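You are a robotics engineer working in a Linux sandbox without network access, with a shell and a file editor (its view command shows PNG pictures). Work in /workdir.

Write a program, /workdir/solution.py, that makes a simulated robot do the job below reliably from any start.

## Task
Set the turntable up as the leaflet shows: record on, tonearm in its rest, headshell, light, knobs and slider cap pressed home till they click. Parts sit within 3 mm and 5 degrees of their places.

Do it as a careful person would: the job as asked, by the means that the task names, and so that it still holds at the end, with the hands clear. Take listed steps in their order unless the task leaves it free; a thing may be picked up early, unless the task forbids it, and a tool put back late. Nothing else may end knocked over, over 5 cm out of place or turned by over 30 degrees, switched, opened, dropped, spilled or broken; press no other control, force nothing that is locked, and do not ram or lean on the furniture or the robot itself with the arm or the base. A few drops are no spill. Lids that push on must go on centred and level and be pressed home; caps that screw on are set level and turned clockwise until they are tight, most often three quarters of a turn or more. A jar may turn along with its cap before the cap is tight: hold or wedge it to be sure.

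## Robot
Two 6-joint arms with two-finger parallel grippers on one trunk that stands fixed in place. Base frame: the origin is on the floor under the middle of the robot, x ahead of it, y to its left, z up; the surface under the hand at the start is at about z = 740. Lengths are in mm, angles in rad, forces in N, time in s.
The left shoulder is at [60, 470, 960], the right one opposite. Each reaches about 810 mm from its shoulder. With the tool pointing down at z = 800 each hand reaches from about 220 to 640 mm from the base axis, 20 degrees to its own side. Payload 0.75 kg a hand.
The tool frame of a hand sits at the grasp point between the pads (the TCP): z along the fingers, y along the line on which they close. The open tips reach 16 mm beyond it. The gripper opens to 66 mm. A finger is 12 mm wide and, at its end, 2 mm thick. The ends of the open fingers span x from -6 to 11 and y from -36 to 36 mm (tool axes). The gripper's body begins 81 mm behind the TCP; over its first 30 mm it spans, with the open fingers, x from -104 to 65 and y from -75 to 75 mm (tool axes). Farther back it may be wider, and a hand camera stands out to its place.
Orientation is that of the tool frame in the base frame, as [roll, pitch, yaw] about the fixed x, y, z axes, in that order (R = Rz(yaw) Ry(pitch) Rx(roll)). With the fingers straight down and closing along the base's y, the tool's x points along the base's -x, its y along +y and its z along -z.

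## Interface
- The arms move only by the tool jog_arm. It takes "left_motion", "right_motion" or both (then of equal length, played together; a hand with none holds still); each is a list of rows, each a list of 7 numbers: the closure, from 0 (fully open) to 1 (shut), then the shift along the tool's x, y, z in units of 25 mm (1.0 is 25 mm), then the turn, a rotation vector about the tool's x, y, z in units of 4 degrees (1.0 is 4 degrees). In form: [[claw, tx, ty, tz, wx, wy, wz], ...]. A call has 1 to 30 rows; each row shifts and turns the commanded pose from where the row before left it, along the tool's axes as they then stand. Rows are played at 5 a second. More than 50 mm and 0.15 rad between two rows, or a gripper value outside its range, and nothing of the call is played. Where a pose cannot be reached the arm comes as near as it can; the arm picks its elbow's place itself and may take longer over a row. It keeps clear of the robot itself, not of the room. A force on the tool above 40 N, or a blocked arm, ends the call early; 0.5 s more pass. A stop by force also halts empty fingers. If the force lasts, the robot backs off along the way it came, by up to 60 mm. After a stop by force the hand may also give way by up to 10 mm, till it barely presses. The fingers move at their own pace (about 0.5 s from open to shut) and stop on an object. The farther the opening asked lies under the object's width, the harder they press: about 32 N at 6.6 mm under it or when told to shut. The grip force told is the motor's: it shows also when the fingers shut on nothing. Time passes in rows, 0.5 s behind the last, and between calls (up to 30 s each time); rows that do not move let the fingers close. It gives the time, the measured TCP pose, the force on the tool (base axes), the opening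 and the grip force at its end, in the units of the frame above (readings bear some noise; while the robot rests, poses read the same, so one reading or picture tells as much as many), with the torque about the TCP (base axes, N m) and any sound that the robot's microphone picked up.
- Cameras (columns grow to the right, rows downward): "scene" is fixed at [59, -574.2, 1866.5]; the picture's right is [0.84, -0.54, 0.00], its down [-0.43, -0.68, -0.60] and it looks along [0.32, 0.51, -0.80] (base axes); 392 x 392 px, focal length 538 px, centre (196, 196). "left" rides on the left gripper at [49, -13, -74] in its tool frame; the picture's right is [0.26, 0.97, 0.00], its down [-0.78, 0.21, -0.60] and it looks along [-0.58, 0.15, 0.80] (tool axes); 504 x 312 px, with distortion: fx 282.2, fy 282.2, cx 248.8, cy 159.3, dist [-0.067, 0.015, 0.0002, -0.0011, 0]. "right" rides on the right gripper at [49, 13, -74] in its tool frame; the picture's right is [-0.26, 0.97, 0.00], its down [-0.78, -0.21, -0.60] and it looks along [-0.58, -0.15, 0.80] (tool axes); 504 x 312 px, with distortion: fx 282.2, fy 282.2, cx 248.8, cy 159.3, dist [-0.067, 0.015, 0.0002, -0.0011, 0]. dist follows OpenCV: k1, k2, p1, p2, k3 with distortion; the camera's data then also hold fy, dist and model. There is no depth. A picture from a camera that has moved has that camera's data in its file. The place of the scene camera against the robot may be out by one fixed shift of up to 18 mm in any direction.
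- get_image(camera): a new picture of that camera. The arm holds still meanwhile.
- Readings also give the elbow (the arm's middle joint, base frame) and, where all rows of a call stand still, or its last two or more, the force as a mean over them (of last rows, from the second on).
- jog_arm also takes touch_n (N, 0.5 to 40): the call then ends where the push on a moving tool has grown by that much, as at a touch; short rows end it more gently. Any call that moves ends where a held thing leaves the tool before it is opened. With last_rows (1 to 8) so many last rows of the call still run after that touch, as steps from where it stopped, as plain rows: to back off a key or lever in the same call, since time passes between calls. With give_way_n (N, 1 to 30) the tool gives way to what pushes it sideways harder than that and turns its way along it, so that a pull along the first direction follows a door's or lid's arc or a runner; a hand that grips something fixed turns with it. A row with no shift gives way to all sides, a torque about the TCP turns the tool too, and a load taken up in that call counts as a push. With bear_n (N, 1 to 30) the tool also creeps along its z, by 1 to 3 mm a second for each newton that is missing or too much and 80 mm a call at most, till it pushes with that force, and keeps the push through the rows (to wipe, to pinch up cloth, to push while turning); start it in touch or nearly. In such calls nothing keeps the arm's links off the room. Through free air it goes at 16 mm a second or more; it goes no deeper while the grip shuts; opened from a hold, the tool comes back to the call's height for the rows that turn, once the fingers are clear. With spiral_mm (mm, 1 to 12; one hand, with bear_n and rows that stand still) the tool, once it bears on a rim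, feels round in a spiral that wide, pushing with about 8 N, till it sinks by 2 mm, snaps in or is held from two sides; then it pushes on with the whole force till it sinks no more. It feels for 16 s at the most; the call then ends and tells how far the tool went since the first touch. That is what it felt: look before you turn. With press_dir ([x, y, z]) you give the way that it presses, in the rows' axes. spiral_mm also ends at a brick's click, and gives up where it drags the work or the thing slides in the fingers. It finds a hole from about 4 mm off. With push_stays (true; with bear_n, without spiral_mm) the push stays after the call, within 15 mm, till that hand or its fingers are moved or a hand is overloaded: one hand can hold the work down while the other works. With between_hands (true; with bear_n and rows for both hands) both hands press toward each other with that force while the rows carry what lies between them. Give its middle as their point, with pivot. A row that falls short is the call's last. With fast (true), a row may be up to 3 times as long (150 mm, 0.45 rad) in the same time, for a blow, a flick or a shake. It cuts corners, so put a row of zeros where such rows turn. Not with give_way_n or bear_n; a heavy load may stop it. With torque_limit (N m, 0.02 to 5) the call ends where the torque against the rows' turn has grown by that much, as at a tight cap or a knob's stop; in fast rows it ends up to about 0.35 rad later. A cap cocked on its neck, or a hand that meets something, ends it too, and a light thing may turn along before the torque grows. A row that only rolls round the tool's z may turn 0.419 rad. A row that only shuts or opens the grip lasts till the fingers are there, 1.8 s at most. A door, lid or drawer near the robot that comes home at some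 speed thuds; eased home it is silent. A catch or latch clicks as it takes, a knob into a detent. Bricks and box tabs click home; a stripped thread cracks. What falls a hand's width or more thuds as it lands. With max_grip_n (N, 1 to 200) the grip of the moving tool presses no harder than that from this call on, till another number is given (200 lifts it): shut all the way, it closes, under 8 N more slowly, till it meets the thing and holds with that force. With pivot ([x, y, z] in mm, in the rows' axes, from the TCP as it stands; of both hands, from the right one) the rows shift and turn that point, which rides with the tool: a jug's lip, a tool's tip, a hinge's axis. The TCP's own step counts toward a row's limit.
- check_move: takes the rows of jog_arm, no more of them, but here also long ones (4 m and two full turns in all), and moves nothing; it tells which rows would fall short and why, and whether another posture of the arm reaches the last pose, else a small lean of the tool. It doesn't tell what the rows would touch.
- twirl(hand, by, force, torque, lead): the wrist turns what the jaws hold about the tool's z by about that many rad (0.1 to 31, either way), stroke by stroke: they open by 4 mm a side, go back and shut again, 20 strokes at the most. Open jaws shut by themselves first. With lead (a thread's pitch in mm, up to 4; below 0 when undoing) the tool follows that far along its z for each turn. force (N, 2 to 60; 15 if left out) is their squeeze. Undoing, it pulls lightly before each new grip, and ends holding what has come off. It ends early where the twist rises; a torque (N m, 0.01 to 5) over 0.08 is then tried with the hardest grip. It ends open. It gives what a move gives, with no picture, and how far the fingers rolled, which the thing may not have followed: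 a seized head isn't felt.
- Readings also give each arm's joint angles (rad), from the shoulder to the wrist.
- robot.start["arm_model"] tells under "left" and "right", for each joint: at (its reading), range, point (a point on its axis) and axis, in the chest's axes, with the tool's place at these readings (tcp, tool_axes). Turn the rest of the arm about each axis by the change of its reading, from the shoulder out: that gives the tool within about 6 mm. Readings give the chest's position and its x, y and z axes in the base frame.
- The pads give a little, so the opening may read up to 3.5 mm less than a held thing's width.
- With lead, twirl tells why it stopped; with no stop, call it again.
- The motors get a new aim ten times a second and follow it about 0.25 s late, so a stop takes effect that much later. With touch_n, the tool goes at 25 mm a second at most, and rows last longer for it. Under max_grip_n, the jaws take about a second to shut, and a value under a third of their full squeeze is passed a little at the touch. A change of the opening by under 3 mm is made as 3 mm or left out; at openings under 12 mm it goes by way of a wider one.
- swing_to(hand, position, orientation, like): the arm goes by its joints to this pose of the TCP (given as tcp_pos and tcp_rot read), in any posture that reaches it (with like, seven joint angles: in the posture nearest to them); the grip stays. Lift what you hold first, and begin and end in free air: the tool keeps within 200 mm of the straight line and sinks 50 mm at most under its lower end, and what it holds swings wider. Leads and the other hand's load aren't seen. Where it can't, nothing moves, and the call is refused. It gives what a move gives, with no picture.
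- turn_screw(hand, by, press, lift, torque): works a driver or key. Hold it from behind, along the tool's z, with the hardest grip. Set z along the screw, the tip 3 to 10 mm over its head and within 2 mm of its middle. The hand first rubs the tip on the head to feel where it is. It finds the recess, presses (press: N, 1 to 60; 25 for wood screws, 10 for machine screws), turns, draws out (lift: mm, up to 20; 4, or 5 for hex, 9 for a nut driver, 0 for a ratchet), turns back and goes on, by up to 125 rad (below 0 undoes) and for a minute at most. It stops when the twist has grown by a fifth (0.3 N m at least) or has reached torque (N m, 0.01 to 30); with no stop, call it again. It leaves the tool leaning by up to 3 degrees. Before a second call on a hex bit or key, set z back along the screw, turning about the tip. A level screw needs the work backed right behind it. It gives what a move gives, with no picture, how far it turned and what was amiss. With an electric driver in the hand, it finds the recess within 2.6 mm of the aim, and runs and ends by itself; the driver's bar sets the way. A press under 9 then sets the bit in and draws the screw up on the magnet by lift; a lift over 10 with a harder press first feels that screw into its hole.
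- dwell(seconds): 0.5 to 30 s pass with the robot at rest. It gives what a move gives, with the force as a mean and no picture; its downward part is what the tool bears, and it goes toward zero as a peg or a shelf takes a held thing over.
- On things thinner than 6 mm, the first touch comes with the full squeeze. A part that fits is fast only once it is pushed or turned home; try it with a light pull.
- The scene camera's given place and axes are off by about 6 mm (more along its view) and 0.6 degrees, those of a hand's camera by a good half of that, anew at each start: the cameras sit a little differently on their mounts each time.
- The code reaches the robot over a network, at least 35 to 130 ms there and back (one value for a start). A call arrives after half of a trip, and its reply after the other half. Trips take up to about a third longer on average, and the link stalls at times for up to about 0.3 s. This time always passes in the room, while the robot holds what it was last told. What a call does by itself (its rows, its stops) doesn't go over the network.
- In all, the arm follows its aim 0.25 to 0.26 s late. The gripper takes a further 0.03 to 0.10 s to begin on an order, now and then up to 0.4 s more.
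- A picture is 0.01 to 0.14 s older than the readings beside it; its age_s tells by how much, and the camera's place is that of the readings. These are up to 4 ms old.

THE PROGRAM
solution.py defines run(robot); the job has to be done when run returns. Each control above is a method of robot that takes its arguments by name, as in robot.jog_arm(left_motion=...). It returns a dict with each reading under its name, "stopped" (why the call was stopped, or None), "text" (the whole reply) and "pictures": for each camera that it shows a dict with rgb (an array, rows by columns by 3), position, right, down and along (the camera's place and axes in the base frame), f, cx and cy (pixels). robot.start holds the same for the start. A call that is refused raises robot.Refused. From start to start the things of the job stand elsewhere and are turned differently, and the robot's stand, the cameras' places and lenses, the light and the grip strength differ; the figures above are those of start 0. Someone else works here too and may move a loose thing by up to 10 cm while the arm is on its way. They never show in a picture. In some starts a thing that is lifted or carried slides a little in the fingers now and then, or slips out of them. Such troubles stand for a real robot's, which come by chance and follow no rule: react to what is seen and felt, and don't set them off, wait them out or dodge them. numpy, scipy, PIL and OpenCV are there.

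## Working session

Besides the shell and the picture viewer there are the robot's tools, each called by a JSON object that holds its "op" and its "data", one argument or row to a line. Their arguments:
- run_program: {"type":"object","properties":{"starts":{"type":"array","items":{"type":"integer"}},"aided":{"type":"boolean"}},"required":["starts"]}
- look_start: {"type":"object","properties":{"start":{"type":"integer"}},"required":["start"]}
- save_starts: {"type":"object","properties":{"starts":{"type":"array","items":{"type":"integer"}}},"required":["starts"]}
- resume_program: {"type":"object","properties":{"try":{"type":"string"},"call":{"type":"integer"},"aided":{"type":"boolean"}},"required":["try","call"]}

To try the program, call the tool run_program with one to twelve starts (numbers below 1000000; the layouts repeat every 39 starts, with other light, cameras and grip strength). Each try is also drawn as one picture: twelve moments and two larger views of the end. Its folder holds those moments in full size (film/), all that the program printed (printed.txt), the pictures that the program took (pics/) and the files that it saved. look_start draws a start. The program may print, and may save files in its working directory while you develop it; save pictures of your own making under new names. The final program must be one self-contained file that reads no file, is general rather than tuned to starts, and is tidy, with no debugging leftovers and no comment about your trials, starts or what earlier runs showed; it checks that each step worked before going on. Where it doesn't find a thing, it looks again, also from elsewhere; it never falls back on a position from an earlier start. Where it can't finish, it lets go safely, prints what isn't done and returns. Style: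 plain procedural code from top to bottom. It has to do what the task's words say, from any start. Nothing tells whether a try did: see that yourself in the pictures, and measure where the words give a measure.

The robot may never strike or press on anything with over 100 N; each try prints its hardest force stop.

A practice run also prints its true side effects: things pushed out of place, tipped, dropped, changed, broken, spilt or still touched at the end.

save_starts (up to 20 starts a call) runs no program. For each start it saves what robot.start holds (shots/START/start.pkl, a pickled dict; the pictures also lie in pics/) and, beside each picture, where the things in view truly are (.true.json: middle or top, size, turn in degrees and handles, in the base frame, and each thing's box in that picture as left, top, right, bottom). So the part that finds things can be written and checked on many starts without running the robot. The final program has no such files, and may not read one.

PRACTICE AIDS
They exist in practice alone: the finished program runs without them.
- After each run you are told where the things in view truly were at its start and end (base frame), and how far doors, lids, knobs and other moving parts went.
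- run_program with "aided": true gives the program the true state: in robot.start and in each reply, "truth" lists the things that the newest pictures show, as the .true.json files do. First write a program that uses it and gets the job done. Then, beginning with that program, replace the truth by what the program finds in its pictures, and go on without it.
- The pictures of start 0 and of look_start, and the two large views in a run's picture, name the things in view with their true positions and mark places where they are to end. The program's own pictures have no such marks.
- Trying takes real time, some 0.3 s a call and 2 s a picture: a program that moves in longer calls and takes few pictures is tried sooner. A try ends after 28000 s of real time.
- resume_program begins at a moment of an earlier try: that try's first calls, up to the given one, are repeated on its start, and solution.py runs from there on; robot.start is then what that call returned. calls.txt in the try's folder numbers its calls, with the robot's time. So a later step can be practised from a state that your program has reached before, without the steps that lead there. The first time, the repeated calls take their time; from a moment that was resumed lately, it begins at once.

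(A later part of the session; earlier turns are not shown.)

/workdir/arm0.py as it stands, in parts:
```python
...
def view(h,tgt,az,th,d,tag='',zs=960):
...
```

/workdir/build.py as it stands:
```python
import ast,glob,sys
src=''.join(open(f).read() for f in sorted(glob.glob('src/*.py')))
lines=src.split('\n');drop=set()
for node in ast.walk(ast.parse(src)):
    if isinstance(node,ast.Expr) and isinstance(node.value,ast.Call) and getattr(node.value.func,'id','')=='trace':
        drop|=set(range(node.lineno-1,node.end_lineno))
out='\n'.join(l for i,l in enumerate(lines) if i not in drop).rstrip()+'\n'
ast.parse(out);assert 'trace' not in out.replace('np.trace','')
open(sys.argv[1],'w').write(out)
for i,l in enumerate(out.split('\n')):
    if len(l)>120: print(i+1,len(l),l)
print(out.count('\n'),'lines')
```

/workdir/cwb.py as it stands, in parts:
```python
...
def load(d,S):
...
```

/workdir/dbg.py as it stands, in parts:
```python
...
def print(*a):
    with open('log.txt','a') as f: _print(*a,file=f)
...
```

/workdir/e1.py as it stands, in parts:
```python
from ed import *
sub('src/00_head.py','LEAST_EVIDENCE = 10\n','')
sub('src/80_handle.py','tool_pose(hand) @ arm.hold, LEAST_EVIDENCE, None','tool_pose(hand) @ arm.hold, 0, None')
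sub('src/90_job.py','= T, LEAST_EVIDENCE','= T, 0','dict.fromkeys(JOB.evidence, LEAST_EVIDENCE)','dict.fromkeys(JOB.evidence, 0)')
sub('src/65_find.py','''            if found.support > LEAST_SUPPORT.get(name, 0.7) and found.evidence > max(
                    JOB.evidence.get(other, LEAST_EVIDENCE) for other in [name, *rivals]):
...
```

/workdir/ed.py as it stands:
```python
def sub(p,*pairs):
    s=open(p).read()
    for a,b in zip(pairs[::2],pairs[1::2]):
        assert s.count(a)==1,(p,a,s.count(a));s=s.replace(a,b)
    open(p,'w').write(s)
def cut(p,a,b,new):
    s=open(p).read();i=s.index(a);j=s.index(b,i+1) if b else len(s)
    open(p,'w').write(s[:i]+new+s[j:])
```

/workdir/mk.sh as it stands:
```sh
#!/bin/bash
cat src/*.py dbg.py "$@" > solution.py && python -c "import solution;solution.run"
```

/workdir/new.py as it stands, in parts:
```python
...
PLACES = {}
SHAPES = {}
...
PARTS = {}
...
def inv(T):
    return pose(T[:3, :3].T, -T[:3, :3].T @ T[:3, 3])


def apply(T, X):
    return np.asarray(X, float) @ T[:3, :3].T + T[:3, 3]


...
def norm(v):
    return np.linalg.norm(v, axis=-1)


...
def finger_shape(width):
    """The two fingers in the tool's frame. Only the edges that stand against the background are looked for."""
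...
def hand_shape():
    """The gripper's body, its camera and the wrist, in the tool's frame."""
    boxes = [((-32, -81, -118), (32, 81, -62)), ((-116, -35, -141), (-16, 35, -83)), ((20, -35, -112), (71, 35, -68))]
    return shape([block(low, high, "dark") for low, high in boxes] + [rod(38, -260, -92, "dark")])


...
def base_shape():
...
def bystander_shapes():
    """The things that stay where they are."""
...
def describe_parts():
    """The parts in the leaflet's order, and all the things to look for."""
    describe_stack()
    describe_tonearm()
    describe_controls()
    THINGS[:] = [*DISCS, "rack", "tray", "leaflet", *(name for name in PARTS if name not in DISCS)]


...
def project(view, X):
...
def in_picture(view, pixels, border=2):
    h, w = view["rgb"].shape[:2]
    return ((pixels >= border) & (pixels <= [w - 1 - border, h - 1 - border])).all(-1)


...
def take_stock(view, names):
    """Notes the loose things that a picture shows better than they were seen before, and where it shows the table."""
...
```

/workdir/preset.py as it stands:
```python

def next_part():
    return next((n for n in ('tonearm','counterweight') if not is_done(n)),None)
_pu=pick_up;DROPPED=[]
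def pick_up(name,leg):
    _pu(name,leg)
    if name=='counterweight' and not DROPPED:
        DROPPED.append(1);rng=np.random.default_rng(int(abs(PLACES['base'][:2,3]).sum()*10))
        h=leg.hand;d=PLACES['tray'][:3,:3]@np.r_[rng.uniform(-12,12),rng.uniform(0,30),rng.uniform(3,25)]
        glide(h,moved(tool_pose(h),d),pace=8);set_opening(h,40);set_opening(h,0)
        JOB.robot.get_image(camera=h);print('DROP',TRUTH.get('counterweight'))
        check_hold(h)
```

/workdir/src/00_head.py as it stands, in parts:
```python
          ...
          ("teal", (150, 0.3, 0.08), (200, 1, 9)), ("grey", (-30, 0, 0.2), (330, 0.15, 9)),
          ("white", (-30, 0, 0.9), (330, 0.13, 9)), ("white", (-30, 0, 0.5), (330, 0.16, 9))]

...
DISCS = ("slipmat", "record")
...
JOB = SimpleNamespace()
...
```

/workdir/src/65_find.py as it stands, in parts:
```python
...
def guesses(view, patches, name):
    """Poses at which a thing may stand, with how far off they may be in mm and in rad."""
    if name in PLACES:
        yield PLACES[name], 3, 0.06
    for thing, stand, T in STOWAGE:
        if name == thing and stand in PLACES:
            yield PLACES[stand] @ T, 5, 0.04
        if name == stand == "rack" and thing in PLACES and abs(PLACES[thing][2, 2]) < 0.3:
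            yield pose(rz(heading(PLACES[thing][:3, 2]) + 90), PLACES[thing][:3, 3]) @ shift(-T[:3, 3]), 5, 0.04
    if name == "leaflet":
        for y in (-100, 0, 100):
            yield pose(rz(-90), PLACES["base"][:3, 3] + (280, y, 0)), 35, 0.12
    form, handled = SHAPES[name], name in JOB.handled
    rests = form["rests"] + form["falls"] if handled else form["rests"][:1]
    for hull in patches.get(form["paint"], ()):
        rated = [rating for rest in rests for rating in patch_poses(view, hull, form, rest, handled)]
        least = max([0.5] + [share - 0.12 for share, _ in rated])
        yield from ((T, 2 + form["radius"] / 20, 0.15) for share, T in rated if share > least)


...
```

```bash
cd /workdir && cat src/90_job.py src/70_plan.py; cat dbg.py
```

```text
# ---------------------------------------------------------------- the job

def is_done(name):
    return name in JOB.seated and (name in JOB.clicked or not PARTS[name].clicks)


def note_loose(name, T):
    PLACES[name], JOB.evidence[name] = T, 0
    del JOB.seated[name]


def check_tonearm():
    """Looks from up to three sides till it sees the tonearm in its rest. Notes it as loose if it is seen elsewhere."""
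    name = "headshell" if "headshell" in JOB.seated else "tonearm"
    seat, pivot, sightings = PARTS[name].seat, PARTS["tonearm"].seat, []
    for side in (0, 0.6, -0.6):
        for view in views_of([apply(PLACES["base"], (*REST, 0))[:2]], 250, (0, side, -1), DECK):
            base = sight_base(view)
            found = measure(view, name, base @ seat, base @ pivot, [0.5, 0.5, 1, 0.03, 0.01, 0.12])
            T = found.T @ inv(seat) @ pivot
            trace("over", name=name, off=off_seat(name, found.T, base), turn=angle_between(base @ pivot, T))
            if found.good and angle_between(base @ pivot, T) < 4:
                return
            if found.good:
                sightings.append((found.support, T))
    if sightings:
        note_loose("tonearm", max(sightings, key=lambda sighting: sighting[0])[1])


def sight_weight():
    """Measures from above where the counterweight sits on its stub. Tells whether it was plainly seen."""
    name, seat = "counterweight", PARTS["counterweight"].seat
    for view in views_of([apply(PLACES["base"], seat[:3, 3])[:2]], 200, height=DECK + 30):
        base = sight_base(view)
        found = measure(view, name, base @ seat, base @ seat, [0.5, 0.5, 3, 0.02, 0.02, 0.02])
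        trace("over", name=name, off=off_seat(name, found.T, base))
        if found.support > 0.7:
            JOB.seated[name] = shift(0, off_seat(name, found.T, base)[1], 0) @ seat
            return True
    return False


def check_weight():
    """Sees to the counterweight, which creeps when the base slides. The base is slid again if it is out of reach."""
    fine = sight_weight() and abs(weight_error()) < 1.6 or nudge_weight() or abs(weight_error()) < 2
    room = None if fine else plan_room("counterweight", np.inf)
    if room:
        tow(*room)
    else:
        JOB.weight_in_doubt = False


def attempt(action, name, leg, stance):
    """Does something with a part. Unless that gets through, the tool's turn in the stance is noted as a poor one."""
    JOB.failed_turns.append(stance.tool[:3, :3])
    action(name, leg)
    JOB.failed_turns.pop()


def sits_as_planned(leg):
    arm, planned = ARMS[leg.hand], leg.start.hold
    return not arm.mishaps and norm((arm.hold - planned)[:3, 3]) < 3 and angle_between(arm.hold, planned) < 4


def carry_on(name):
    """Makes room for a part if it needs that, or else takes it on the next leg of its way."""
    hand, (cost, legs) = holder(name), plan_legs(name)
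    awkward = not legs or not hand and cost > AWKWARD_COST - 2 * JOB.setbacks[name]
    room = plan_room(name, cost) if awkward else None
    if room:
        tow(*room)
    elif legs:
        leg = legs[0]
        park(OTHER[leg.hand])
        if not hand:
            attempt(pick_up, name, leg, leg.start)
        if hand or sits_as_planned(leg):
            attempt(set_down if not leg.end.seat else lay_disc if name in DISCS else seat_part, name, leg, leg.end)
    elif hand:
        put_aside(hand)
    else:
        forget(name)
        raise Setback(f"there is no way to bring the {name} to its place")


def has_unknown_ends(name):
    """Whether a part may lie the other way round from how it is noted."""
    toppled = name in JOB.handled and (name == "adapter" or "knob" in name)
    return (toppled or name in ("cap", "light")) and name not in JOB.ends_known


def take_a_step(name):
    """Does the next thing that brings a part nearer to its place."""
    for hand, arm in ARMS.items():
        if arm.held not in (None, name):
            put_aside(hand)
    if name in JOB.seated:
        press_from_above(name)
        if name not in JOB.clicked:
            note_loose(name, PLACES[name])
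            raise Setback(f"the {name} didn't click")
        JOB.seated[name] = PARTS[name].seat
        note_base(PLACES["base"])
    elif name not in PLACES and not holder(name):
        JOB.evidence = {thing: min(evidence, 40) * (thing not in PARTS) for thing, evidence in JOB.evidence.items()}
        look_for(name)
    elif name in PLACES and has_unknown_ends(name):
        tell_ends_apart(name)
    else:
        carry_on(name)


def regroup(setback):
    """Takes the hands out of close quarters and finds out what they still hold."""
    for hand, arm in sorted(ARMS.items(), key=lambda item: not item[1].held):
        lift_off(hand)
        arm.mishaps += 1 + (abs(arm.width - arm.grip) > 3)
        name = arm.held
        if name and arm.width < EMPTY_WIDTH:
            note_release(hand)
            set_opening(hand, 12)
            forget(name)
        elif name and not sight_held(take_picture(hand), hand) and name not in DISCS and arm.mishaps > 1:
            put_aside(hand)
            forget(name)
    if isinstance(setback, Missing) and str(setback) == "base":
        before = PLACES["base"][:3, 3]
        for hand in ARMS:
            park(hand)
        look_for_base(before)
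        JOB.false_alarms += norm(PLACES["base"][:3, 3] - before) < 3
    elif isinstance(setback, Missing):
        forget(str(setback))
    elif JOB.part and PARTS[JOB.part].host == "tonearm" and JOB.setbacks[JOB.part] % 3 == 2:
        check_tonearm()


def next_part():
    return next((name for name in PARTS if not is_done(name)), None)


def assemble():
    """Works on the first part that isn't done, tries again after each setback, and looks the whole over at the end."""
    steps, setback = Counter(), None
    while steps[JOB.part] < 40 and JOB.setbacks[JOB.part] < 9:
        steps[JOB.part] += 1
        try:
            if setback:
                pending, setback = setback, None
                regroup(pending)
            if JOB.weight_in_doubt and is_done(JOB.part) and is_done("counterweight"):
                check_weight()
                continue
            if JOB.part != next_part():
                JOB.part, JOB.failed_turns, JOB.false_alarms = next_part(), [], 0
                trace("part")
            if JOB.part:
                take_a_step(JOB.part)
                continue
            check_tonearm()
            if not next_part():
                check_weight()
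                return
        except Setback as trouble:
            trace("SETBACK", why=repr(trouble))
            setback = trouble
            JOB.setbacks[JOB.part] += 1
    raise Setback(f"no headway with the {JOB.part or 'last check'} ({setback})")


def stand_clear():
    """Puts down what the hands still hold and takes them away."""
    for hand, arm in ARMS.items():
        with suppress(Setback):
            lift_off(hand)
            if arm.held:
                put_aside(hand)
        with suppress(Setback):
            park(hand)


def run(robot):
    wake_up(robot)
    SHAPES.update(bystander_shapes(), base=base_shape(), hand=hand_shape())
    describe_parts()
    try:
        get_bearings()
        assemble()
    except Exception as trouble:
        trace("crash", why=trouble)
        print("Stopped:", trouble)
    stand_clear()
    undone = [name for name in PARTS if not is_done(name) or name == "counterweight" and abs(weight_error()) > 3]
    print("Not done: " + ", ".join(undone) if undone else "The turntable is set up.")
# ---------------------------------------------------------------- choosing hands and holds
# A stop is a pose of a part, with all the stances in which a hand can hold it there.
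# A leg takes the part from one stop to another in one hand and with one hold.

def off_seat(name, T, base):
    """How far the middle of a part at T is from its place, in the base's frame."""
    return apply(inv(base) @ T, SHAPES[name]["middle"]) - apply(PARTS[name].seat, SHAPES[name]["middle"])


def seat_poses(name):
    """Poses in which a part may be brought to its seat. A disc comes in a little aslant and is let go above it."""
    part, seat = PARTS[name], PLACES["base"] @ PARTS[name].seat
    if name in DISCS:
        return np.array([seat @ pose(rz(turn)) @ shift(0, 0, 10) @ pose(ry(-slant)) @ flip
                         for turn in range(0, 360, 5) for slant in (3, 6) for flip in part.turns[[0, 36]]])
    if name == "platter":
        return np.array([seat @ pose(rz(turn)) @ T for turn in range(0, 120, 10) for T in part.turns])
    return seat @ part.turns


def lying_poses(name):
    """The like poses of a loose part, with its foot on the table if it is about there."""
    height = apply(PLACES[name], SHAPES[name]["points"])[:, 2].min() - TABLE
    return moved(PLACES[name], -height * UP * (abs(height) < 4)) @ PARTS[name].turns


def askew_tools(name, tools):
    """Tool poses that meet a part a little askew, so that it turns as the fingers shut, and what they cost."""
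    tips, found = tools @ shift(TIP - [0, 0, 5]), [(tools, 0.0)]
    for angle in (-13, -7, 7, 13):
        found.append((tips @ pose(rx(angle)) @ shift([0, 0, 5] - TIP), 2 + abs(angle) / 3 + 20 * (name in DISCS)))
    for angle in (-36, -24, -12, 12, 24, 36) if name in ("light", "cap") else ():
        turned_tips = tips.copy()
        turned_tips[..., :3, :3] = rz(angle) @ tips[..., :3, :3]
        found.append((turned_tips @ shift([0, 0, 5] - TIP), 2 + abs(angle) / 6))
    return found


def make_stop(name, holds, poses, leave, seat=False, askew=False):
    """The reachable stances for a part in any of the poses, from which it can be taken away by the shift leave."""
    exact, found = poses[None] @ holds[:, None], []
    for tools, price in askew_tools(name, exact) if askew else [(exact, 0.0)]:
        wrist = tools[..., 2, 3] - 97 * tools[..., 2, 2] - 60 * np.abs(tools[..., 2, 1])
        level_jaws = np.abs(tools[..., 2, 1]) < 0.3
        hold, turn = np.nonzero((tools[..., 2, 2] < 0.1) & (wrist > TABLE + 10) & (seat | level_jaws))
        tools = tools[hold, turn]
        extra = price + (np.arccos(np.clip(-tools[:, 2, 2], -1, 1)) / 0.9) ** 2
        extra += 100 * (name == "light" and price > 0) * (np.abs(holds[hold, 2, 1]) > 0.9)
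        extra += (name not in DISCS) * (1 if seat else 30) * exact[hold, turn, 2, 1] ** 2
        extra += 12 * (seat and PARTS[name].host == "tonearm") * (tools[:, :3, 0] @ unit(leave) < 0.3)
        extra += sum(2.0 * ((tools[:, :3, :3] * R).sum((1, 2)) > 2.93) for R in JOB.failed_turns)
        passes = (tools, tools @ shift(0, 0, -STANDOFF), shift(leave) @ tools)
        for (h, hand), side in product(enumerate(ARMS), (1, -1)):
            q = np.array([rough_joints(hand, T, side) for T in passes])
            room = joint_room(hand, q).min(0) - (np.ptp(q, axis=0).max(1) > 0.8)
            bend = (q[..., 2] * JOINT_SIGNS[hand][2]).min(0)
            cost = extra + 2 * np.exp(-np.maximum(room, 0) / 0.12) + 3 * np.exp((0.35 - bend) / 0.3)
            cost += 0.25 * np.abs(q[0, :, 3])
            k = np.flatnonzero(room > 0.02)
            found.append((h * len(holds) + hold[k], cost[k], tools[k], poses[turn[k]], np.linalg.inv(holds)[hold[k]],
                          q[1, k], q[2, k], np.full(len(k), price > 0)))
    stop = dict(zip(("way", *STANCE_KEYS[:-1]), map(np.concatenate, zip(*found))))
    return SimpleNamespace(**stop, opening=np.zeros(len(stop["way"])), leave=leave, seat=seat)


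def check_stance(name, stop, k, hand, width):
    """Settles how far the fingers open in a stance, and adds to its cost for passing close to other things."""
    T, options = stop.tool[k], []
    path = np.array([T @ shift(0, 0, -back) for back in (0, 10, 24, STANDOFF)] + [moved(T, stop.leave)])
    forearm = clearance(forearm_centres(link_frames(hand, stop.back[k][None])), FOREARM_RADIUS)[0]
    skew = np.abs(np.sin(np.arccos(np.abs(T[:3, 1] @ stop.pose[k][:3, :3]).max().clip(0, 1)))) * stop.askew[k]
    for play_room, price in ((16, 0), (8, 0.5 if stop.seat else 1.5)):
        opening = min(FULL_OPENING, width + play_room + 30 * skew)
        gap = min(hand_clearance(hand, path, opening, [name]).min(), forearm)
        options.append((price + 3 * np.exp(-gap / 2) + 8 * max(0.3 - gap, 0) if gap > -1.2 else np.inf, opening))
        if options[0][0] < 1.2:
            break
    price, stop.opening[k] = min(options)
    stop.cost[k] += price


def table_room(points, skip):
    """For each set of points just above the table, the least gap to the table's edge and to the things on it."""
    edges = ConvexHull(JOB.bare_table).equations
    return np.minimum(clearance(points, 8, skip, table=False),
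                      -(points[..., :2] @ edges[:, :2].T + edges[:, 2]).max((1, 2)))


def free_spots(name, footprint):
    """A few spots spread over the table round which the points of a part's footprint are free."""
    footprint = footprint[np.unique(np.round(footprint[:, :2] / 10), axis=0, return_index=True)[1]] * [1, 1, 0]
    grid = np.array(list(product(range(235, 580, 15), range(-345, 346, 15), [TABLE])), float)
    gaps, spots = table_room(grid[:, None] + footprint + 12 * UP, [name]), []
    for aim in STAGING_AIMS:
        k = np.argmin(norm(grid[:, :2] - aim) - 5 * gaps + 1000 * (gaps < 5))
        if gaps[k] >= 5 and all(norm(grid[k] - other) > 50 for other in spots):
            spots.append(grid[k])
    return spots


def staging_poses(name, rests):
    """Poses in which a part can be set down, to be taken anew."""
    form = SHAPES[name]
    for rest in () if name in DISCS else rests:
        centred = moved(rest, -(rest[:3, :3] @ form["middle"]) * [1, 1, 0])
        for turn in range(0, 360, 360 if form["order"] > 6 and abs(rest[2, 2]) > 0.9 else 30):
            T = pose(rz(turn)) @ centred
            yield from (moved(T, spot) for spot in free_spots(name, apply(T, form["points"])))


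def best_route(name, stops, widths, prices, held=None):
    """The cheapest chain of legs from the first stop to the second, by way of the others."""
    def cheapest(stop):
        costs = np.full(2 * len(widths), np.inf)
        np.minimum.at(costs, stop.way, stop.cost)
        return costs + np.tile(prices, 2) / 2

    costs = np.array([cheapest(stop) for stop in stops])
    if held:
        costs[0] = np.where(np.arange(costs.shape[1]) == held, 0, np.inf)
    while True:
        to_go, routes = np.full(len(stops), np.inf), [[] for _ in stops]
        to_go[1] = 0
        for _ in range(4):
            onward = (costs + to_go[:, None])[1:]
            ends, total = onward.argmin(0) + 1, costs + onward.min(0) + LEG_COST
            routes = [[(a, ends[w], w)] + routes[ends[w]] if total[a, w] < to_go[a] else routes[a]
                      for a, w in enumerate(total.argmin(1))]
            to_go = np.minimum(to_go, total.min(1))
        legs, settled = [], True
        for a, b, way in routes[0]:
            hand, hold = list(ARMS)[way // len(widths)], way % len(widths)
            ends = []
            for i in (a, b)[bool(held) and a == 0:]:
                stop = stops[i]
                k = np.argmin(np.where(stop.way == way, stop.cost, np.inf))
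                if not stop.opening[k]:
                    check_stance(name, stop, k, hand, widths[hold])
                    costs[i], settled = cheapest(stop), False
                stance = {key: getattr(stop, key)[k] for key in STANCE_KEYS}
                ends.append(SimpleNamespace(**stance, leave=stop.leave, seat=stop.seat))
            legs.append(SimpleNamespace(hand=hand, width=widths[hold], start=ends[0], end=ends[-1]))
        if settled:
            return to_go[0], legs


def plan_legs(name):
    """The cost and the legs of bringing a part to its seat, from where it lies or from the hand that has it."""
    part, hand, lift = PARTS[name], holder(name), UP * (42 if name in DISCS else 22)
    holds, widths, prices, held = part.holds, part.widths, part.costs, None
    if hand:
        holds = np.r_[holds, [inv(ARMS[hand].hold)]]
        widths, prices = np.r_[widths, ARMS[hand].width + 2], np.r_[prices, 0]
        held = (list(ARMS).index(hand) + 1) * len(holds) - 1
    out_of_seat = PLACES["base"][:3, :3] @ part.way * -(part.engaged + part.hover)
    seat = make_stop(name, holds, seat_poses(name), out_of_seat, seat=True)
    seat.cost[seat.way == held] += 100 * bool(hand and ARMS[hand].mishaps > 1)
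    start = np.zeros((0, 4, 4)) if hand else lying_poses(name)
    leave = out_of_seat if not hand and norm(off_seat(name, PLACES[name], PLACES["base"])) < part.engaged else lift
    stops = [make_stop(name, holds, start, leave), seat]
    cost, legs = best_route(name, stops, widths, prices, held)
    if cost > 2 * LEG_COST + 3:
        stops[0] = make_stop(name, holds, start, leave, askew=True)
    falls = SHAPES[name]["falls"] if name in JOB.handled else []
    for rests, enough in ((SHAPES[name]["rests"], 2 * LEG_COST + 3), (falls, 5 * LEG_COST)):
        if rests and cost > enough:
            stops += [make_stop(name, holds, T @ part.turns, lift) for T in staging_poses(name, rests)]
            for stop in stops[2:] if hand else ():
                stop.cost[(stop.way % len(holds) == len(holds) - 1) & (stop.way != held)] = np.inf
            cost, legs = best_route(name, stops, widths, prices, held)
    trace("plan", name=name, cost=cost, legs=legs)
    return cost, legs


def riders(thing):
    """The parts that go along when the base or the rack is slid."""
    return list(JOB.seated) if thing == "base" else [name for name in DISCS if name in PLACES.keys() - JOB.seated]


def note_slid(thing, T):
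    step = T @ inv(PLACES[thing])
    for name in [thing, *riders(thing)]:
        PLACES[name] = step @ PLACES[name]


def plan_towing(thing, goal):
    """The best leg for sliding the base, held by a bare post, or the rack, held by a pair of rails. May be None."""
    now, holds = PLACES[thing], []
    way = (goal - now)[:3, 3]
    along = unit(way) @ now[:3, :3]
    for x, y in product((-60, 60), (-29, 29)) if thing == "rack" else ():
        holds += grips((x, y, 33), EYE[1], -UP, 18, 6, np.arange(-75, 76, 7.5))
    for name, (spot, width) in BARE_POSTS.items() if thing == "base" else ():
        for turn in range(0, 360, 15) if name not in JOB.seated else ():
            price = norm(np.cross((*spot, 0), along)) / 20 + 2 - 2 * abs(rz(turn)[0] @ along)
            holds += grips((*spot, DECK + 8), rz(turn)[0], -UP, width, 4, np.arange(-60, 61, 10), [1], price)
    if not holds:
        return None
    tools, widths, prices = map(np.array, zip(*holds))
    stop = make_stop(thing, tools, now[None], way)
    stop.leave = np.zeros(3)
    for k, hand in enumerate(ARMS):
        lever = np.cross(stop.tool[:, :3, 3] - SHOULDERS[hand], unit(way))[:, 2] * (thing == "base")
        stop.cost += np.where(stop.way // len(tools) == k, np.inf if ARMS[hand].held else (lever / 250) ** 4, 0)
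    return next(iter(best_route(None, [stop, stop], widths, prices)[1]), None)


def towing_goals(name):
    """Groups of places, the best first, to which the rack or the base may be slid and still be about where it was."""
    if name in riders("rack") and "rack" in PLACES and "rack" not in JOB.towed:
        rack = PLACES["rack"]
        toward = unit((SHOULDERS[nearer_first(rack[:3, 3])[0]] - rack[:3, 3]) * [1, 1, 0])
        for turn, size in product((20, -20, 10, -10), (28, 14)):
            yield "rack", [moved(rack @ pose(rz(turn)), toward * size)]
    for turn in range(JOB.setbacks[name] % 3 * 15, 360, 45):
        ways = [rz(turn) @ (size, 0, 0) - JOB.towed.get("base", 0) for size in (40, 28)]
        yield "base", [moved(PLACES["base"], way) for way in ways if 15 < norm(way) < 65]


def plan_room(name, cost):
    """A small move of the rack or the base that makes a part much easier to fit: thing, goal and leg, or None."""
    best, least = None, cost - 6
    for thing, goals in towing_goals(name):
        now, (x, y, _) = PLACES[thing], SHAPES[thing]["points"].max(0)
        footprint = list(product(np.linspace(-x, x, 25), np.linspace(-y, y, 19), [12]))
        rooms = (table_room(apply(T, footprint)[None], [thing, *riders(thing)])[0] for T in goals)
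        goal = next((T for T, room in zip(goals, rooms) if room > -min(2 * JOB.setbacks[name], 6)), None)
        if goal is not None and (not best or best[0] == thing):
            note_slid(thing, goal)
            cost = plan_legs(name)[0]
            note_slid(thing, now)
            leg = plan_towing(thing, goal) if cost < least else None
            if leg and cost + leg.start.cost / 2 < least:
                best, least = (thing, goal, leg), cost + leg.start.cost / 2
    return best



# ================= development aids
import pickle, time
QUIET=[0];LAST=[];STOP=[];LOG=[];TRUTH={}
_print=print
def print(*a):
    with open('log.txt','a') as f: _print(*a,file=f)
np.set_printoptions(precision=2,suppress=True,linewidth=200)
def fmt(x):
    if isinstance(x,np.ndarray): return '['+' '.join('%.1f'%(v*(57.3 if len(x)==6 and i>2 and fmt.rad else 1)) for i,v in enumerate(x))+']'
    return '%.1f'%x if isinstance(x,float) else str(x)
def trace(tag,view=None,found=None,**k):
    head='%4d %4.0f '%(JOB.robot.n,JOB.reply['clock'])
    if tag=='part':
        if LAST: true_off(LAST[-1])
        if JOB.part: LAST.append(JOB.part);snap(JOB.part)
        if STOP and JOB.part==STOP[0]: raise SystemExit
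        return
    if tag=='crash' and not isinstance(k['why'],Setback):
        import traceback;print('CRASH',traceback.format_exc())
    if tag=='plan':
        lean=lambda T:np.degrees(np.arccos(-T[2,2]))
        print(head+'PLAN %s %.1f'%(k['name'],k['cost']-LEG_COST*len(k['legs'])),'+'.join('%s%s%.0f/%.0f(%s)'%(l.hand[0].upper(),'*'*int(l.start.askew),lean(l.start.tool),lean(l.end.tool),'cam below' if l.end.tool[2,0]<0 else 'cam above') for l in k['legs']));return
    o=[]
    if QUIET[0] and found is not None and tag!='base': return
    for a,b in k.items(): fmt.rad=a in('miss','change');o.append(a+' '+fmt(b))
    if found is not None: o.insert(0,'v%d support %.2f count %d surprise %.1f'%(view['i'],found['support'],found['count'],found.get('surprise',0)));view.setdefault('fits',[]).append((tag,found))
    print(head+tag,*o)
def snap(label):
    n=JOB.robot.n;print('SNAP',n,label)
    pickle.dump((n,{h:dict(vars(a)) for h,a in ARMS.items()},{k:v for k,v in vars(JOB).items() if k not in('robot','reply')},PLACES,TRUTH),open('snap%d.pkl'%n,'wb'))
def restore(robot,path):
    n,A,J,P,T=pickle.load(open(path,'rb'));robot.n=n;JOB.robot=robot;vars(JOB).update(J);PLACES.update(P);TRUTH.update(T)
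    for h,a in A.items(): ARMS[h]=SimpleNamespace(**{'aim_is_sure':True,**a})
    SHAPES['base']=base_shape();SHAPES['hand']=hand_shape();JOB.false_alarms=0;JOB.weight_in_doubt=getattr(JOB,"weight_in_doubt",False);SHAPES.update(bystander_shapes());describe_parts();take_readings(robot.start)
class Spy:
    def __init__(s,r): s.r=r;s.start=r.start;s.Refused=r.Refused;s.n=0;s.note(r.start)
    def note(s,r):
        T=r.get('truth') or [];B=next((t for t in T if t['name']=='turntable base'),TRUTH.get('turntable base'))
        for t in T:
            old=TRUTH.get(t['name']);mine=[k for k,v in NAMES.items() if v==t['name']]
            if B: t['rel']=rz(-B['yaw'])@np.subtract(t['centre'],B['centre'])
            if old and not (t['name']==NAMES.get(getattr(JOB,'part',None)) and JOB.part in JOB.handled) and not TOWING:
                d=np.subtract(t['centre'],old['centre'])
                if norm(d)>3.5 and not (mine and mine[0] in JOB.seated and 'rel' in old and norm(t['rel']-old['rel'])<3.5): print('     MOVED',s.n,t['name'],d,'turn %.0f'%wrap(t['yaw']-old['yaw']),'tilt',t['tilt'])
            TRUTH[t['name']]=t
    def __getattr__(s,name):
        def f(**k):
            r=getattr(s.r,name)(**k);s.note(r);s.n+=1
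            if name=='check_move': return r
            extra=[l for l in r['text'].split('\n') if not l.startswith(('clock','left','right','chest','truth')) and name!='get_image']
            extra=[l for l in extra if 'since the first touch' not in l and 'stops so far' not in l]
            if extra or r['stopped']: print('     call',s.n,name,*[e[:150] for e in extra or [r['stopped']]],r.get('heard',''))
            LOG.append(('call',dict(n=s.n,name=name,args=k,r={a:b for a,b in r.items() if a not in('pictures','text')})))
            return r
        return f
_mv=make_view
def make_view(hand,picture):
    v=_mv(hand,picture);v['n']=JOB.robot.n;v['i']=sum(t=='view' for t,_ in LOG);v['truth']=dict(TRUTH);v['places']=dict(PLACES);v['cam']=camera_pose(hand)
    for t,o in LOG:
        if t=='view' and 'live' in o and o['i']<v['i']-1: o.pop('live').pop('slopes',None)
    LOG.append(('view',dict({a:b for a,b in v.items() if a!='image'},fits=v.setdefault('fits',[]),live=v)));return v
def save():
    for t,v in LOG:
        if t=='view':
            v.pop('live',None)
    import resource;print('RSS',resource.getrusage(0).ru_maxrss//1000,'CPU %.0f'%time.process_time())
    pickle.dump((LOG,{h:dict(vars(a)) for h,a in ARMS.items()},JOB.sightings,JOB.stands),open('log.pkl','wb'))
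NAMES={'hub':'spindle hub','platter':'platter','slipmat':'slipmat','adapter':'single adapter','record':'vinyl record','tonearm':'tonearm','counterweight':'counterweight','headshell':'headshell','red knob':'red knob','yellow knob':'yellow knob','blue knob':'blue knob','cap':'slider cap','light':'target light','rack':'record rack','tray':'parts block','leaflet':'leaflet','base':'turntable base'}
def true_pose(name,t):
    y=t['yaw'];c=np.array(t['centre']);R=rz(y)
    if name in('base','rack','tray','leaflet'): return pose(R,[c[0],c[1],TABLE])
    if name=='platter': R=rz(y+30)
    if t['tilt']>45:
        if name in('slipmat','record','counterweight'): R=rz(y)@rx(90)
        if name=='cap': R=rz(y+90)@rx(90)@rz(90)
        if name=='light': R=rz(y+90)@rx(90)
    m=SHAPES[name]['middle']*([0,1,1] if name=='headshell' else 1)
    T=pose(R,c-R@m)
    low=apply(T,SHAPES[name]['points'])[:,2].min()
    if abs(low-TABLE)<2: T[2,3]+=TABLE-low
    return T
def true_off(name):
    if NAMES[name] not in TRUTH: return
    B=true_pose('base',TRUTH['turntable base']);t=TRUTH[NAMES[name]];m=SHAPES[name]['middle']*([0,1,1] if name=='headshell' else 1)
    print('     TRUE',name,apply(inv(B),t['centre'])-apply(PARTS[name].seat,m),'tilt',t['tilt'],'yaw %.0f'%wrap(t['yaw']-TRUTH['turntable base']['yaw']))
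_run=run
def run(robot):
    robot=Spy(robot)
    try:
        R=open('/workdir/resume.txt').read().split()
        if R:
            restore(robot,'/workdir/runs/%s/snap%s.pkl'%(R[0],R[1]))
            try:
                STOP.extend(list(PARTS)[int(R[2]):][:1]);JOB.part=None;JOB.setbacks=Counter()
                if not isinstance(JOB.towed,dict): JOB.towed={}
                assemble()
            except (Setback,SystemExit) as e: print('STOPPED',e)
            stand_clear()
        else: _run(robot)
        if TRUTH:
            robot.get_image(camera='scene');print('END')
            for name in JOB.seated: true_off(name)
    finally: save()
_ts=take_stock
def take_stock(v,*a):
    QUIET[0]=1;_ts(v,*a);QUIET[0]=0;v.pop('slopes',None)
_play=play
def play(hand,aims,rest=3,**o):
    arm=ARMS[hand];a,q=arm.aim.copy(),arm.q.copy();r=_play(hand,aims,rest)
    LOG.append(('play',dict(n=JOB.robot.n,hand=hand,a0=a,q0=q,a1=arm.aim.copy(),q1=arm.q.copy(),rows=len(aims),o=o,bias=arm.bias.copy(),force=arm.force)));return r
TOWING=[]
_tow=tow
def tow(*a):
    TOWING.append(1)
    try: _tow(*a)
    finally: TOWING.clear()

def wrap(d): return (d+180)%360-180
_tr=take_readings
def take_readings(reply):
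    for hand,arm in ARMS.items(): arm.force=np.array(reply.get(hand+"_mean force",reply[hand+"_ft_force"]))
    JOB.reply=reply
    return _tr(reply)
```

```bash
cd /workdir && cat > cwb2.py <<'EOF'
import sys,importlib,numpy as np,pickle,cv2
from multiprocessing import Pool
import cwb
def work(s):
    S=importlib.import_module(sys.argv[1])
    V=cwb.load('runs/056_start%d'%s,S)
    S.SHAPES.update(S.bystander_shapes(), base=S.base_shape(), hand=S.hand_shape());S.describe_parts()
    J=S.JOB;J.sloped_view=None;J.table_colour=np.array([200,183,147.]);J.handled={'counterweight','tonearm'};J.ends_known=set();J.last_seen={}
    out=[]
    for v in V[:60:2]:
        S.PLACES.clear();S.PLACES.update({k:T for k,T in v['places'].items() if k!='counterweight'})
        J.seated={'tonearm':S.PARTS['tonearm'].seat};J.evidence={k:40 for k in S.PLACES if k not in('base','tonearm')};J.bare_table=np.zeros((0,2))
        S.camera_pose=lambda h,v=v:v['cam']
        S.blockers_in=lambda view,but:[(S.finger_shape(view['width']),S.inv(view['cam']),0.8)]+[(S.SHAPES[n],S.inv(view['T'])@T,-0.5 if n=='base' else 0.3) for n,T in S.PLACES.items() if n not in (*but,'unseen')]
        S.holder=lambda n:None
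        Xc=S.apply(S.inv(v['T']),v['cw']);vis=Xc[2]>50 and S.in_picture(v,S.project(v,Xc[None]),12)[0]
        S.take_stock(v,['counterweight'])
        if 'counterweight' in S.PLACES:
            T=S.PLACES['counterweight'];e=S.norm(T[:3,3]-v['cw'])
            out.append('%s%.0f/%.0f'%('OK' if e<7 else 'BAD',e,J.evidence['counterweight'])+('f' if abs(T[2,2])>0.7 else 's'))
        else: out.append('-' if vis else '.')
    return s,V[0]['truth']['counterweight']['tilt'],V[0]['cw'].round(),out
if __name__=='__main__':
    with Pool(6) as p:
        for r in p.map(work,(306,310,321,305,326,320)): print(*r[:3],' '.join(r[3]))
EOF
python build.py new.py && time python cwb2.py new; nproc
```

```text
2395 lines
306 0 [ 645. -329.  764.] - - - . . . . . . - - - . . . . - . . . . - - - BAD43/11s - - - . .
310 0 [ 555. -208.  764.] - - - - . . - . . - - - - . . . - - . . . . . . - . - . . .
321 0 [ 496. -281.  764.] - - - . - - . . . - - - - - . . - - - - . . . . . . . . - -
305 90 [ 487. -265.  770.] - BAD147/20s - - - . - . . . . - . . - OK5/13s
326 90 [ 617. -319.  754.] - . . . - . . . . - - - - - . . - BAD273/11s - OK4/24s - - - . . . . . . -
320 98 [ 405. -582.  753.] . - . - . . . . . . - . . . . . - - . . . . . . - . . . . .
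2
real	0m41.731s
user	1m15.915s
sys	0m3.976s
```

```bash
cd /workdir && cat > cwb3.py <<'EOF'
import numpy as np,cv2,cwb,new as S
rows=[]
for s in (306,310,321,305,326):
    V=cwb.load('runs/056_start%d'%s,S);r1=[];r2=[];k=0
    for v in V[0::4]:
        Xc=S.apply(S.inv(v['T']),v['cw'])
        if Xc[2]<50: continue
        p=S.project(v,Xc[None])[0];h=int(36*v['f']/Xc[2])
        if not(h<p[0]<504-h and h<p[1]<312-h) or k>=6: continue
        hue, depth, level = cv2.split(cv2.cvtColor(v["image"], cv2.COLOR_RGB2HSV))
        table = (np.abs(hue - 45) < 20) & (np.abs(depth - 0.3) < 0.2) & (level > 45)
        tc = np.median(v["image"][table], 0)
        b = cv2.GaussianBlur(v["image"], (0, 0), 0.6) / tc * S.TABLE_TINT
        hsv = cv2.cvtColor(b.astype(np.float32), cv2.COLOR_RGB2HSV);hsv[..., 0] = (hsv[..., 0] + 30) % 360 - 30
        x,y=p.astype(int);c=lambda im:cv2.resize(im[y-h:y+h,x-h:x+h],(130,130),interpolation=cv2.INTER_NEAREST)
        r1.append(c(v['rgb'][...,::-1]));
        m=np.dstack([(hsv[...,1]<0.17)*255,(hsv[...,1]<0.3)*(hsv[...,2]<0.6)*255,cv2.inRange(hsv,(25,0.38,0.3),(35,0.75,9))]).astype(np.uint8)
        r1.append(c(m));k+=1
    r1+=[np.zeros((130,130,3),np.uint8)]*(12-len(r1));rows.append(np.hstack(r1))
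cv2.imwrite('v/cw3.png',np.vstack(rows))
EOF
python cwb3.py
```

```text
(no output)
```

View /workdir/v/cw3.png

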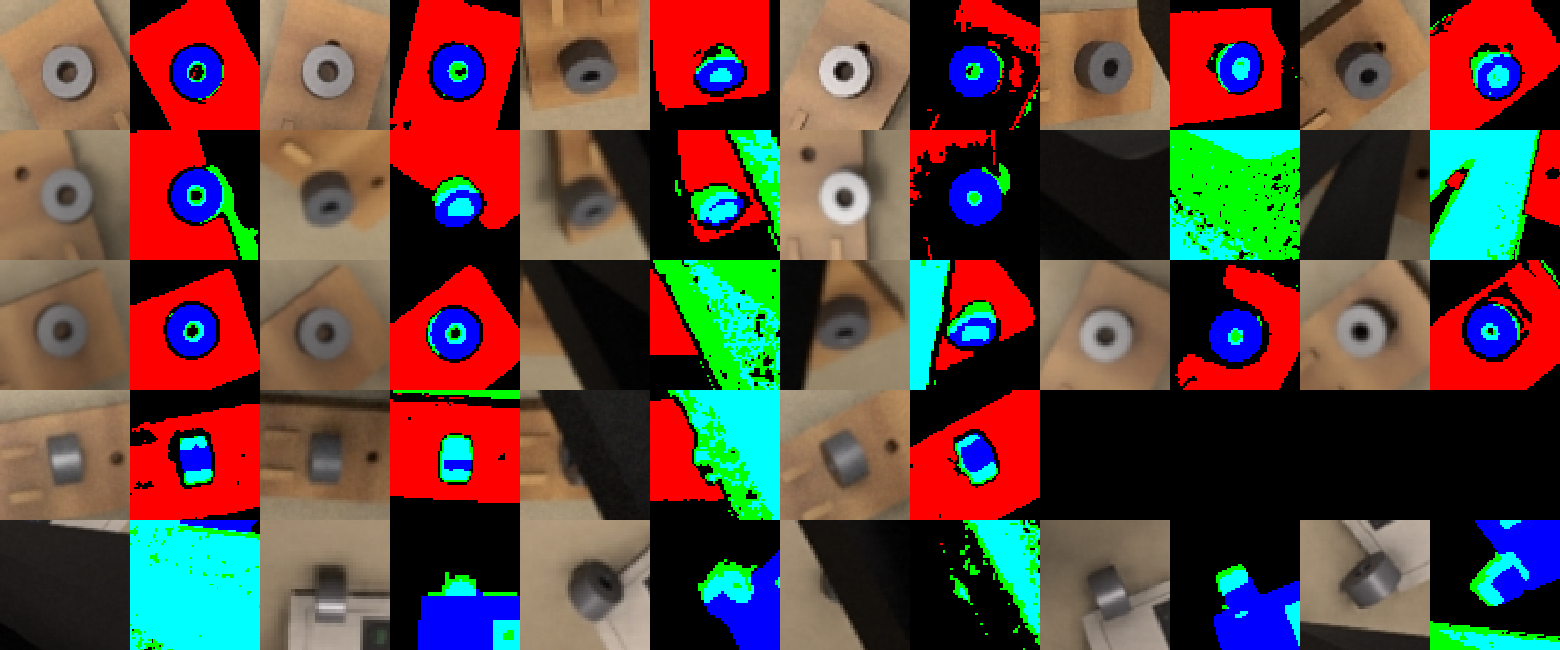

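```bash
cd /workdir && python - <<'EOF'
from ed import sub
sub('src/00_head.py','''("white", (-30, 0, 0.9), (330, 0.13, 9)), ("white", (-30, 0, 0.5), (330, 0.16, 9))]''','''("white", (-30, 0, 0.9), (330, 0.13, 9)), ("white", (-30, 0, 0.5), (330, 0.16, 9)),
          ("odd", (-30, 0, 0.1), (330, 0.2, 9))]''')
sub('src/65_find.py','''        if name == thing and stand in PLACES:''','''        if name == thing and stand in PLACES and (name in DISCS or name not in JOB.handled):''')
EOF
python build.py new.py && time python cwb2.py new
```

```text
2396 lines
306 0 [ 645. -329.  764.] OK6/18s OK3/28f OK3/18f . BAD468/14s . . . . OK3/22f BAD8/14s - . . . . OK3/23f . . . . OK2/19f OK3/29f BAD419/16s OK3/20f OK3/22f OK3/28f OK3/23f . BAD467/12s
310 0 [ 555. -208.  764.] OK1/27f OK1/24f OK1/22f OK2/10f . . OK4/14f . . OK2/20f OK2/17f OK4/22f - . . . OK1/27f OK2/16f . . . . . . - . - . . .
321 0 [ 496. -281.  764.] OK5/21f OK4/20f OK5/19f . OK4/19f - . . . OK4/22f - - - - . . OK4/27f OK4/19f OK2/19f - . . . . . . . . OK4/18f OK5/18f
305 90 [ 487. -265.  770.] OK3/22s OK2/21s OK2/18s OK3/18s OK2/17s . - . . . . - . OK2/26s OK2/20s OK3/15s
326 90 [ 617. -319.  754.] - . . . - . . . . - - - - - . . - BAD276/12s - OK4/24s - - - . . . . BAD654/15s . -
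320 98 [ 405. -582.  753.] . - . - . . . . . . - . . . . . - - . . . . . . - . . . . .
real	0m57.401s
user	1m47.652s
sys	0m3.632s
```

```bash
cd /workdir && python - <<'EOF'
from ed import sub
sub('cwb2.py',"""        else: out.append""","""            if e>20:
                p=S.project(v,S.apply(S.inv(v['T']),T[:3,3])[None])[0];im=v['rgb'][...,::-1].copy();cv2.circle(im,tuple(int(a) for a in p),25,(0,0,255),1);cv2.putText(im,str(T[:3,3].round())+' %.2f'%T[2,2],(5,15),0,0.5,(0,255,0));cv2.imwrite('v/bad_%d_%d.png'%(s,len(out)),im)
        else: out.append""")
EOF
rm -f v/bad_*; python cwb2.py new >/dev/null; python - <<'EOF'
import glob,cv2,numpy as np
I=[cv2.imread(f) for f in sorted(glob.glob('/workdir/v/bad_*'))]
I+=[I[0]*0]*(-len(I)%3)
cv2.imwrite('/workdir/v/a.png',np.vstack([np.hstack(I[i:i+3]) for i in range(0,len(I),3)]))
EOF
```

```text
(no output)
```

View /workdir/v/a.png

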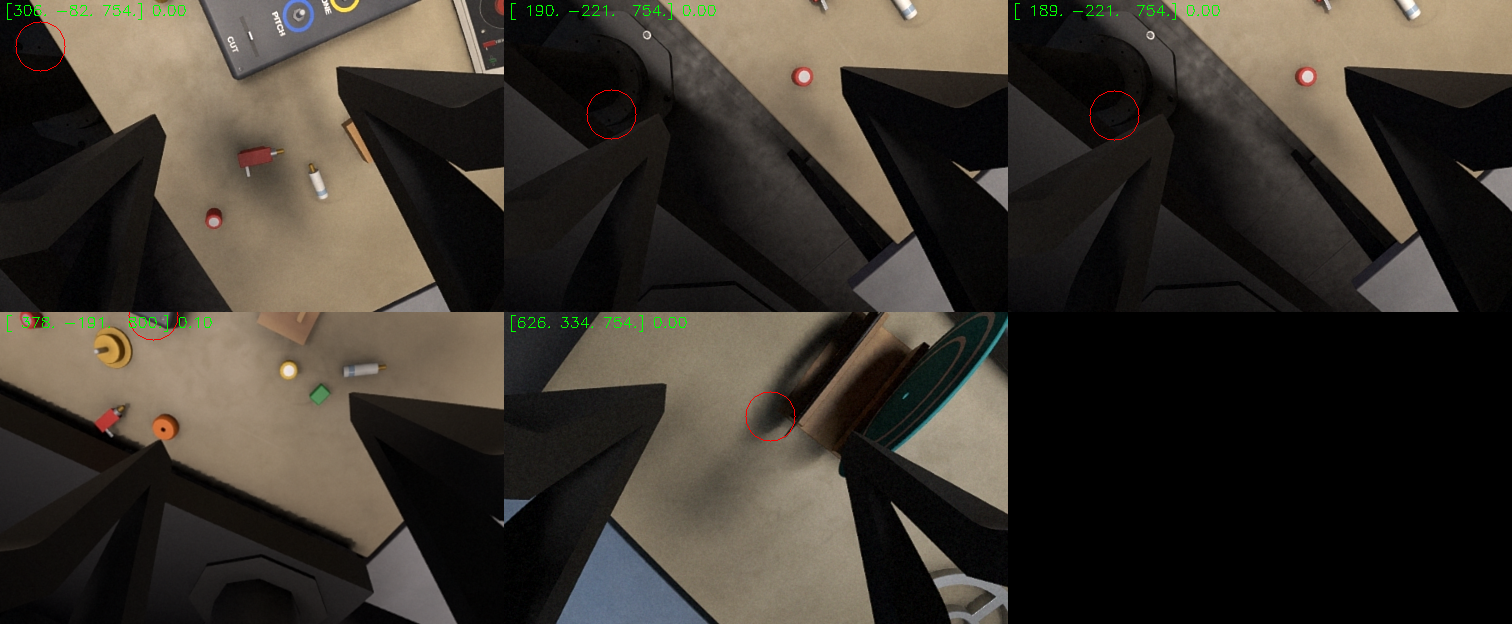

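```bash
cd /workdir && sed -i 's/("odd", (-30, 0, 0.1), (330, 0.2, 9))/("odd", (-30, 0, 0.25), (330, 0.2, 9))/' src/00_head.py && python build.py new.py && python cwb2.py new; cat bm.py; ls runs | sed 's/_start.*//' | uniq -c | tail -12; df -h /workdir | tail -1
```

```text
2396 lines
306 0 [ 645. -329.  764.] OK6/18s OK3/28f OK3/18f . . . . . . OK3/22f BAD8/14s - . . . . OK3/23f . . . . OK2/19f OK3/29f - OK3/20f OK3/22f OK3/28f OK3/23f . .
310 0 [ 555. -208.  764.] OK1/27f OK1/24f OK1/22f OK2/11f . . OK4/14f . . OK2/20f OK2/17f OK4/22f - . . . OK1/27f OK2/17f . . . . . . - . - . . .
321 0 [ 496. -281.  764.] OK5/21f OK4/20f OK5/19f . OK4/19f - . . . OK4/22f - - - - . . OK4/27f OK4/19f OK2/19f - . . . . . . . . OK4/18f OK5/18f
305 90 [ 487. -265.  770.] OK3/22s OK2/21s OK2/18s OK3/18s OK2/17s . - . . . . - . OK2/26s OK2/20s OK3/15s
326 90 [ 617. -319.  754.] - . . . BAD410/12s . . . . - - - - - . . - BAD275/13s - OK4/24s - - - . . . . BAD658/13s . -
320 98 [ 405. -582.  753.] . - . - . . . . . . - . . . . . - - . . . . . . - . . . . .
# base moved at random: is there a plan for every part?
from d4 import *
import time,sys,re,os
lean=lambda T:np.degrees(np.arccos(-T[2,2]))
runs={}
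for d in sorted(glob.glob('runs/04[1-7]_start*')):
    if os.path.exists(d+'/log.txt'):
        m=re.search(r'SNAP (\d+) hub',open(d+'/log.txt').read())
        if m and 'MOVED' not in open(d+'/log.txt').read()[:m.start()]: runs[int(d.split('start')[1])%39]=(d[6:8]+'_'+d.split('start')[1],int(m[1]))
part,seed=int(sys.argv[1]),int(sys.argv[2]);only=[int(x) for x in sys.argv[3:]]
for lay in only or sorted(runs)[part::2]:
    run,n=runs[lay];rng=np.random.default_rng(seed*100+lay);load_snap(run,n);JOB.setbacks=Counter();JOB.towed={};JOB.seated={};JOB.handled=set();JOB.failed_turns=[]
    for a in ARMS.values(): a.grip=0
    x,y,_=SHAPES['base']['points'].max(0);fp=list(product(np.linspace(-x,x,33),np.linspace(-y,y,23),[8]));B=PLACES['base']
    for k in range(300):
        d=rz(rng.uniform(0,360))@(rng.uniform(40,100) if k<200 else rng.uniform(15,60),0,0);T=moved(B@pose(rz(rng.uniform(-5,5))),d)
        if min(table_room(apply(between(B,T,s),fp)[None],['base'])[0] for s in (0.5,1))>-4: break
    else: print(lay,'no move',flush=True);continue
    note_base(T);o=[];t=time.process_time()
    for name in PARTS:
        JOB.part=name
        if name not in PLACES: o.append(name+' unseen');JOB.seated[name]=PARTS[name].seat;continue
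        for _ in range(12):
            cost,legs=plan_legs(name)
            room=plan_room(name,cost) if not legs or cost>AWKWARD_COST-2*JOB.setbacks[name] else None
            if room:
                way=(room[1]-PLACES[room[0]])[:3,3];note_slid(room[0],room[1]);JOB.towed[room[0]]=JOB.towed.get(room[0],0)+way;o.append('tow %s for %s'%(room[0],name))
            elif legs:
                if cost>26 or JOB.setbacks[name]: o.append('%s %.0f (%d)'%(name,cost,JOB.setbacks[name]))
                break
            else:
                JOB.setbacks[name]+=1
                if JOB.setbacks[name]>5: o.append('FAIL '+name);break
        JOB.seated[name]=PARTS[name].seat;JOB.evidence.pop(name,None);note_base(PLACES['base'])
    print(lay,run,B[:2,3].round(),d[:2].round(),'%.0f'%heading(T[:3,0]),'%.0fs'%(time.process_time()-t),'; '.join(o),flush=True)
      6 045
     12 046
      8 047
     12 048
     12 049
     12 050
     12 051
      1 052
     12 053
     12 054
      1 055
      8 056
/dev/vda        252G   16G   66G  19% /
```

```bash
cd /workdir && cat resume.txt | wc -c; ./mk.sh preset.py
```

```text
0
```

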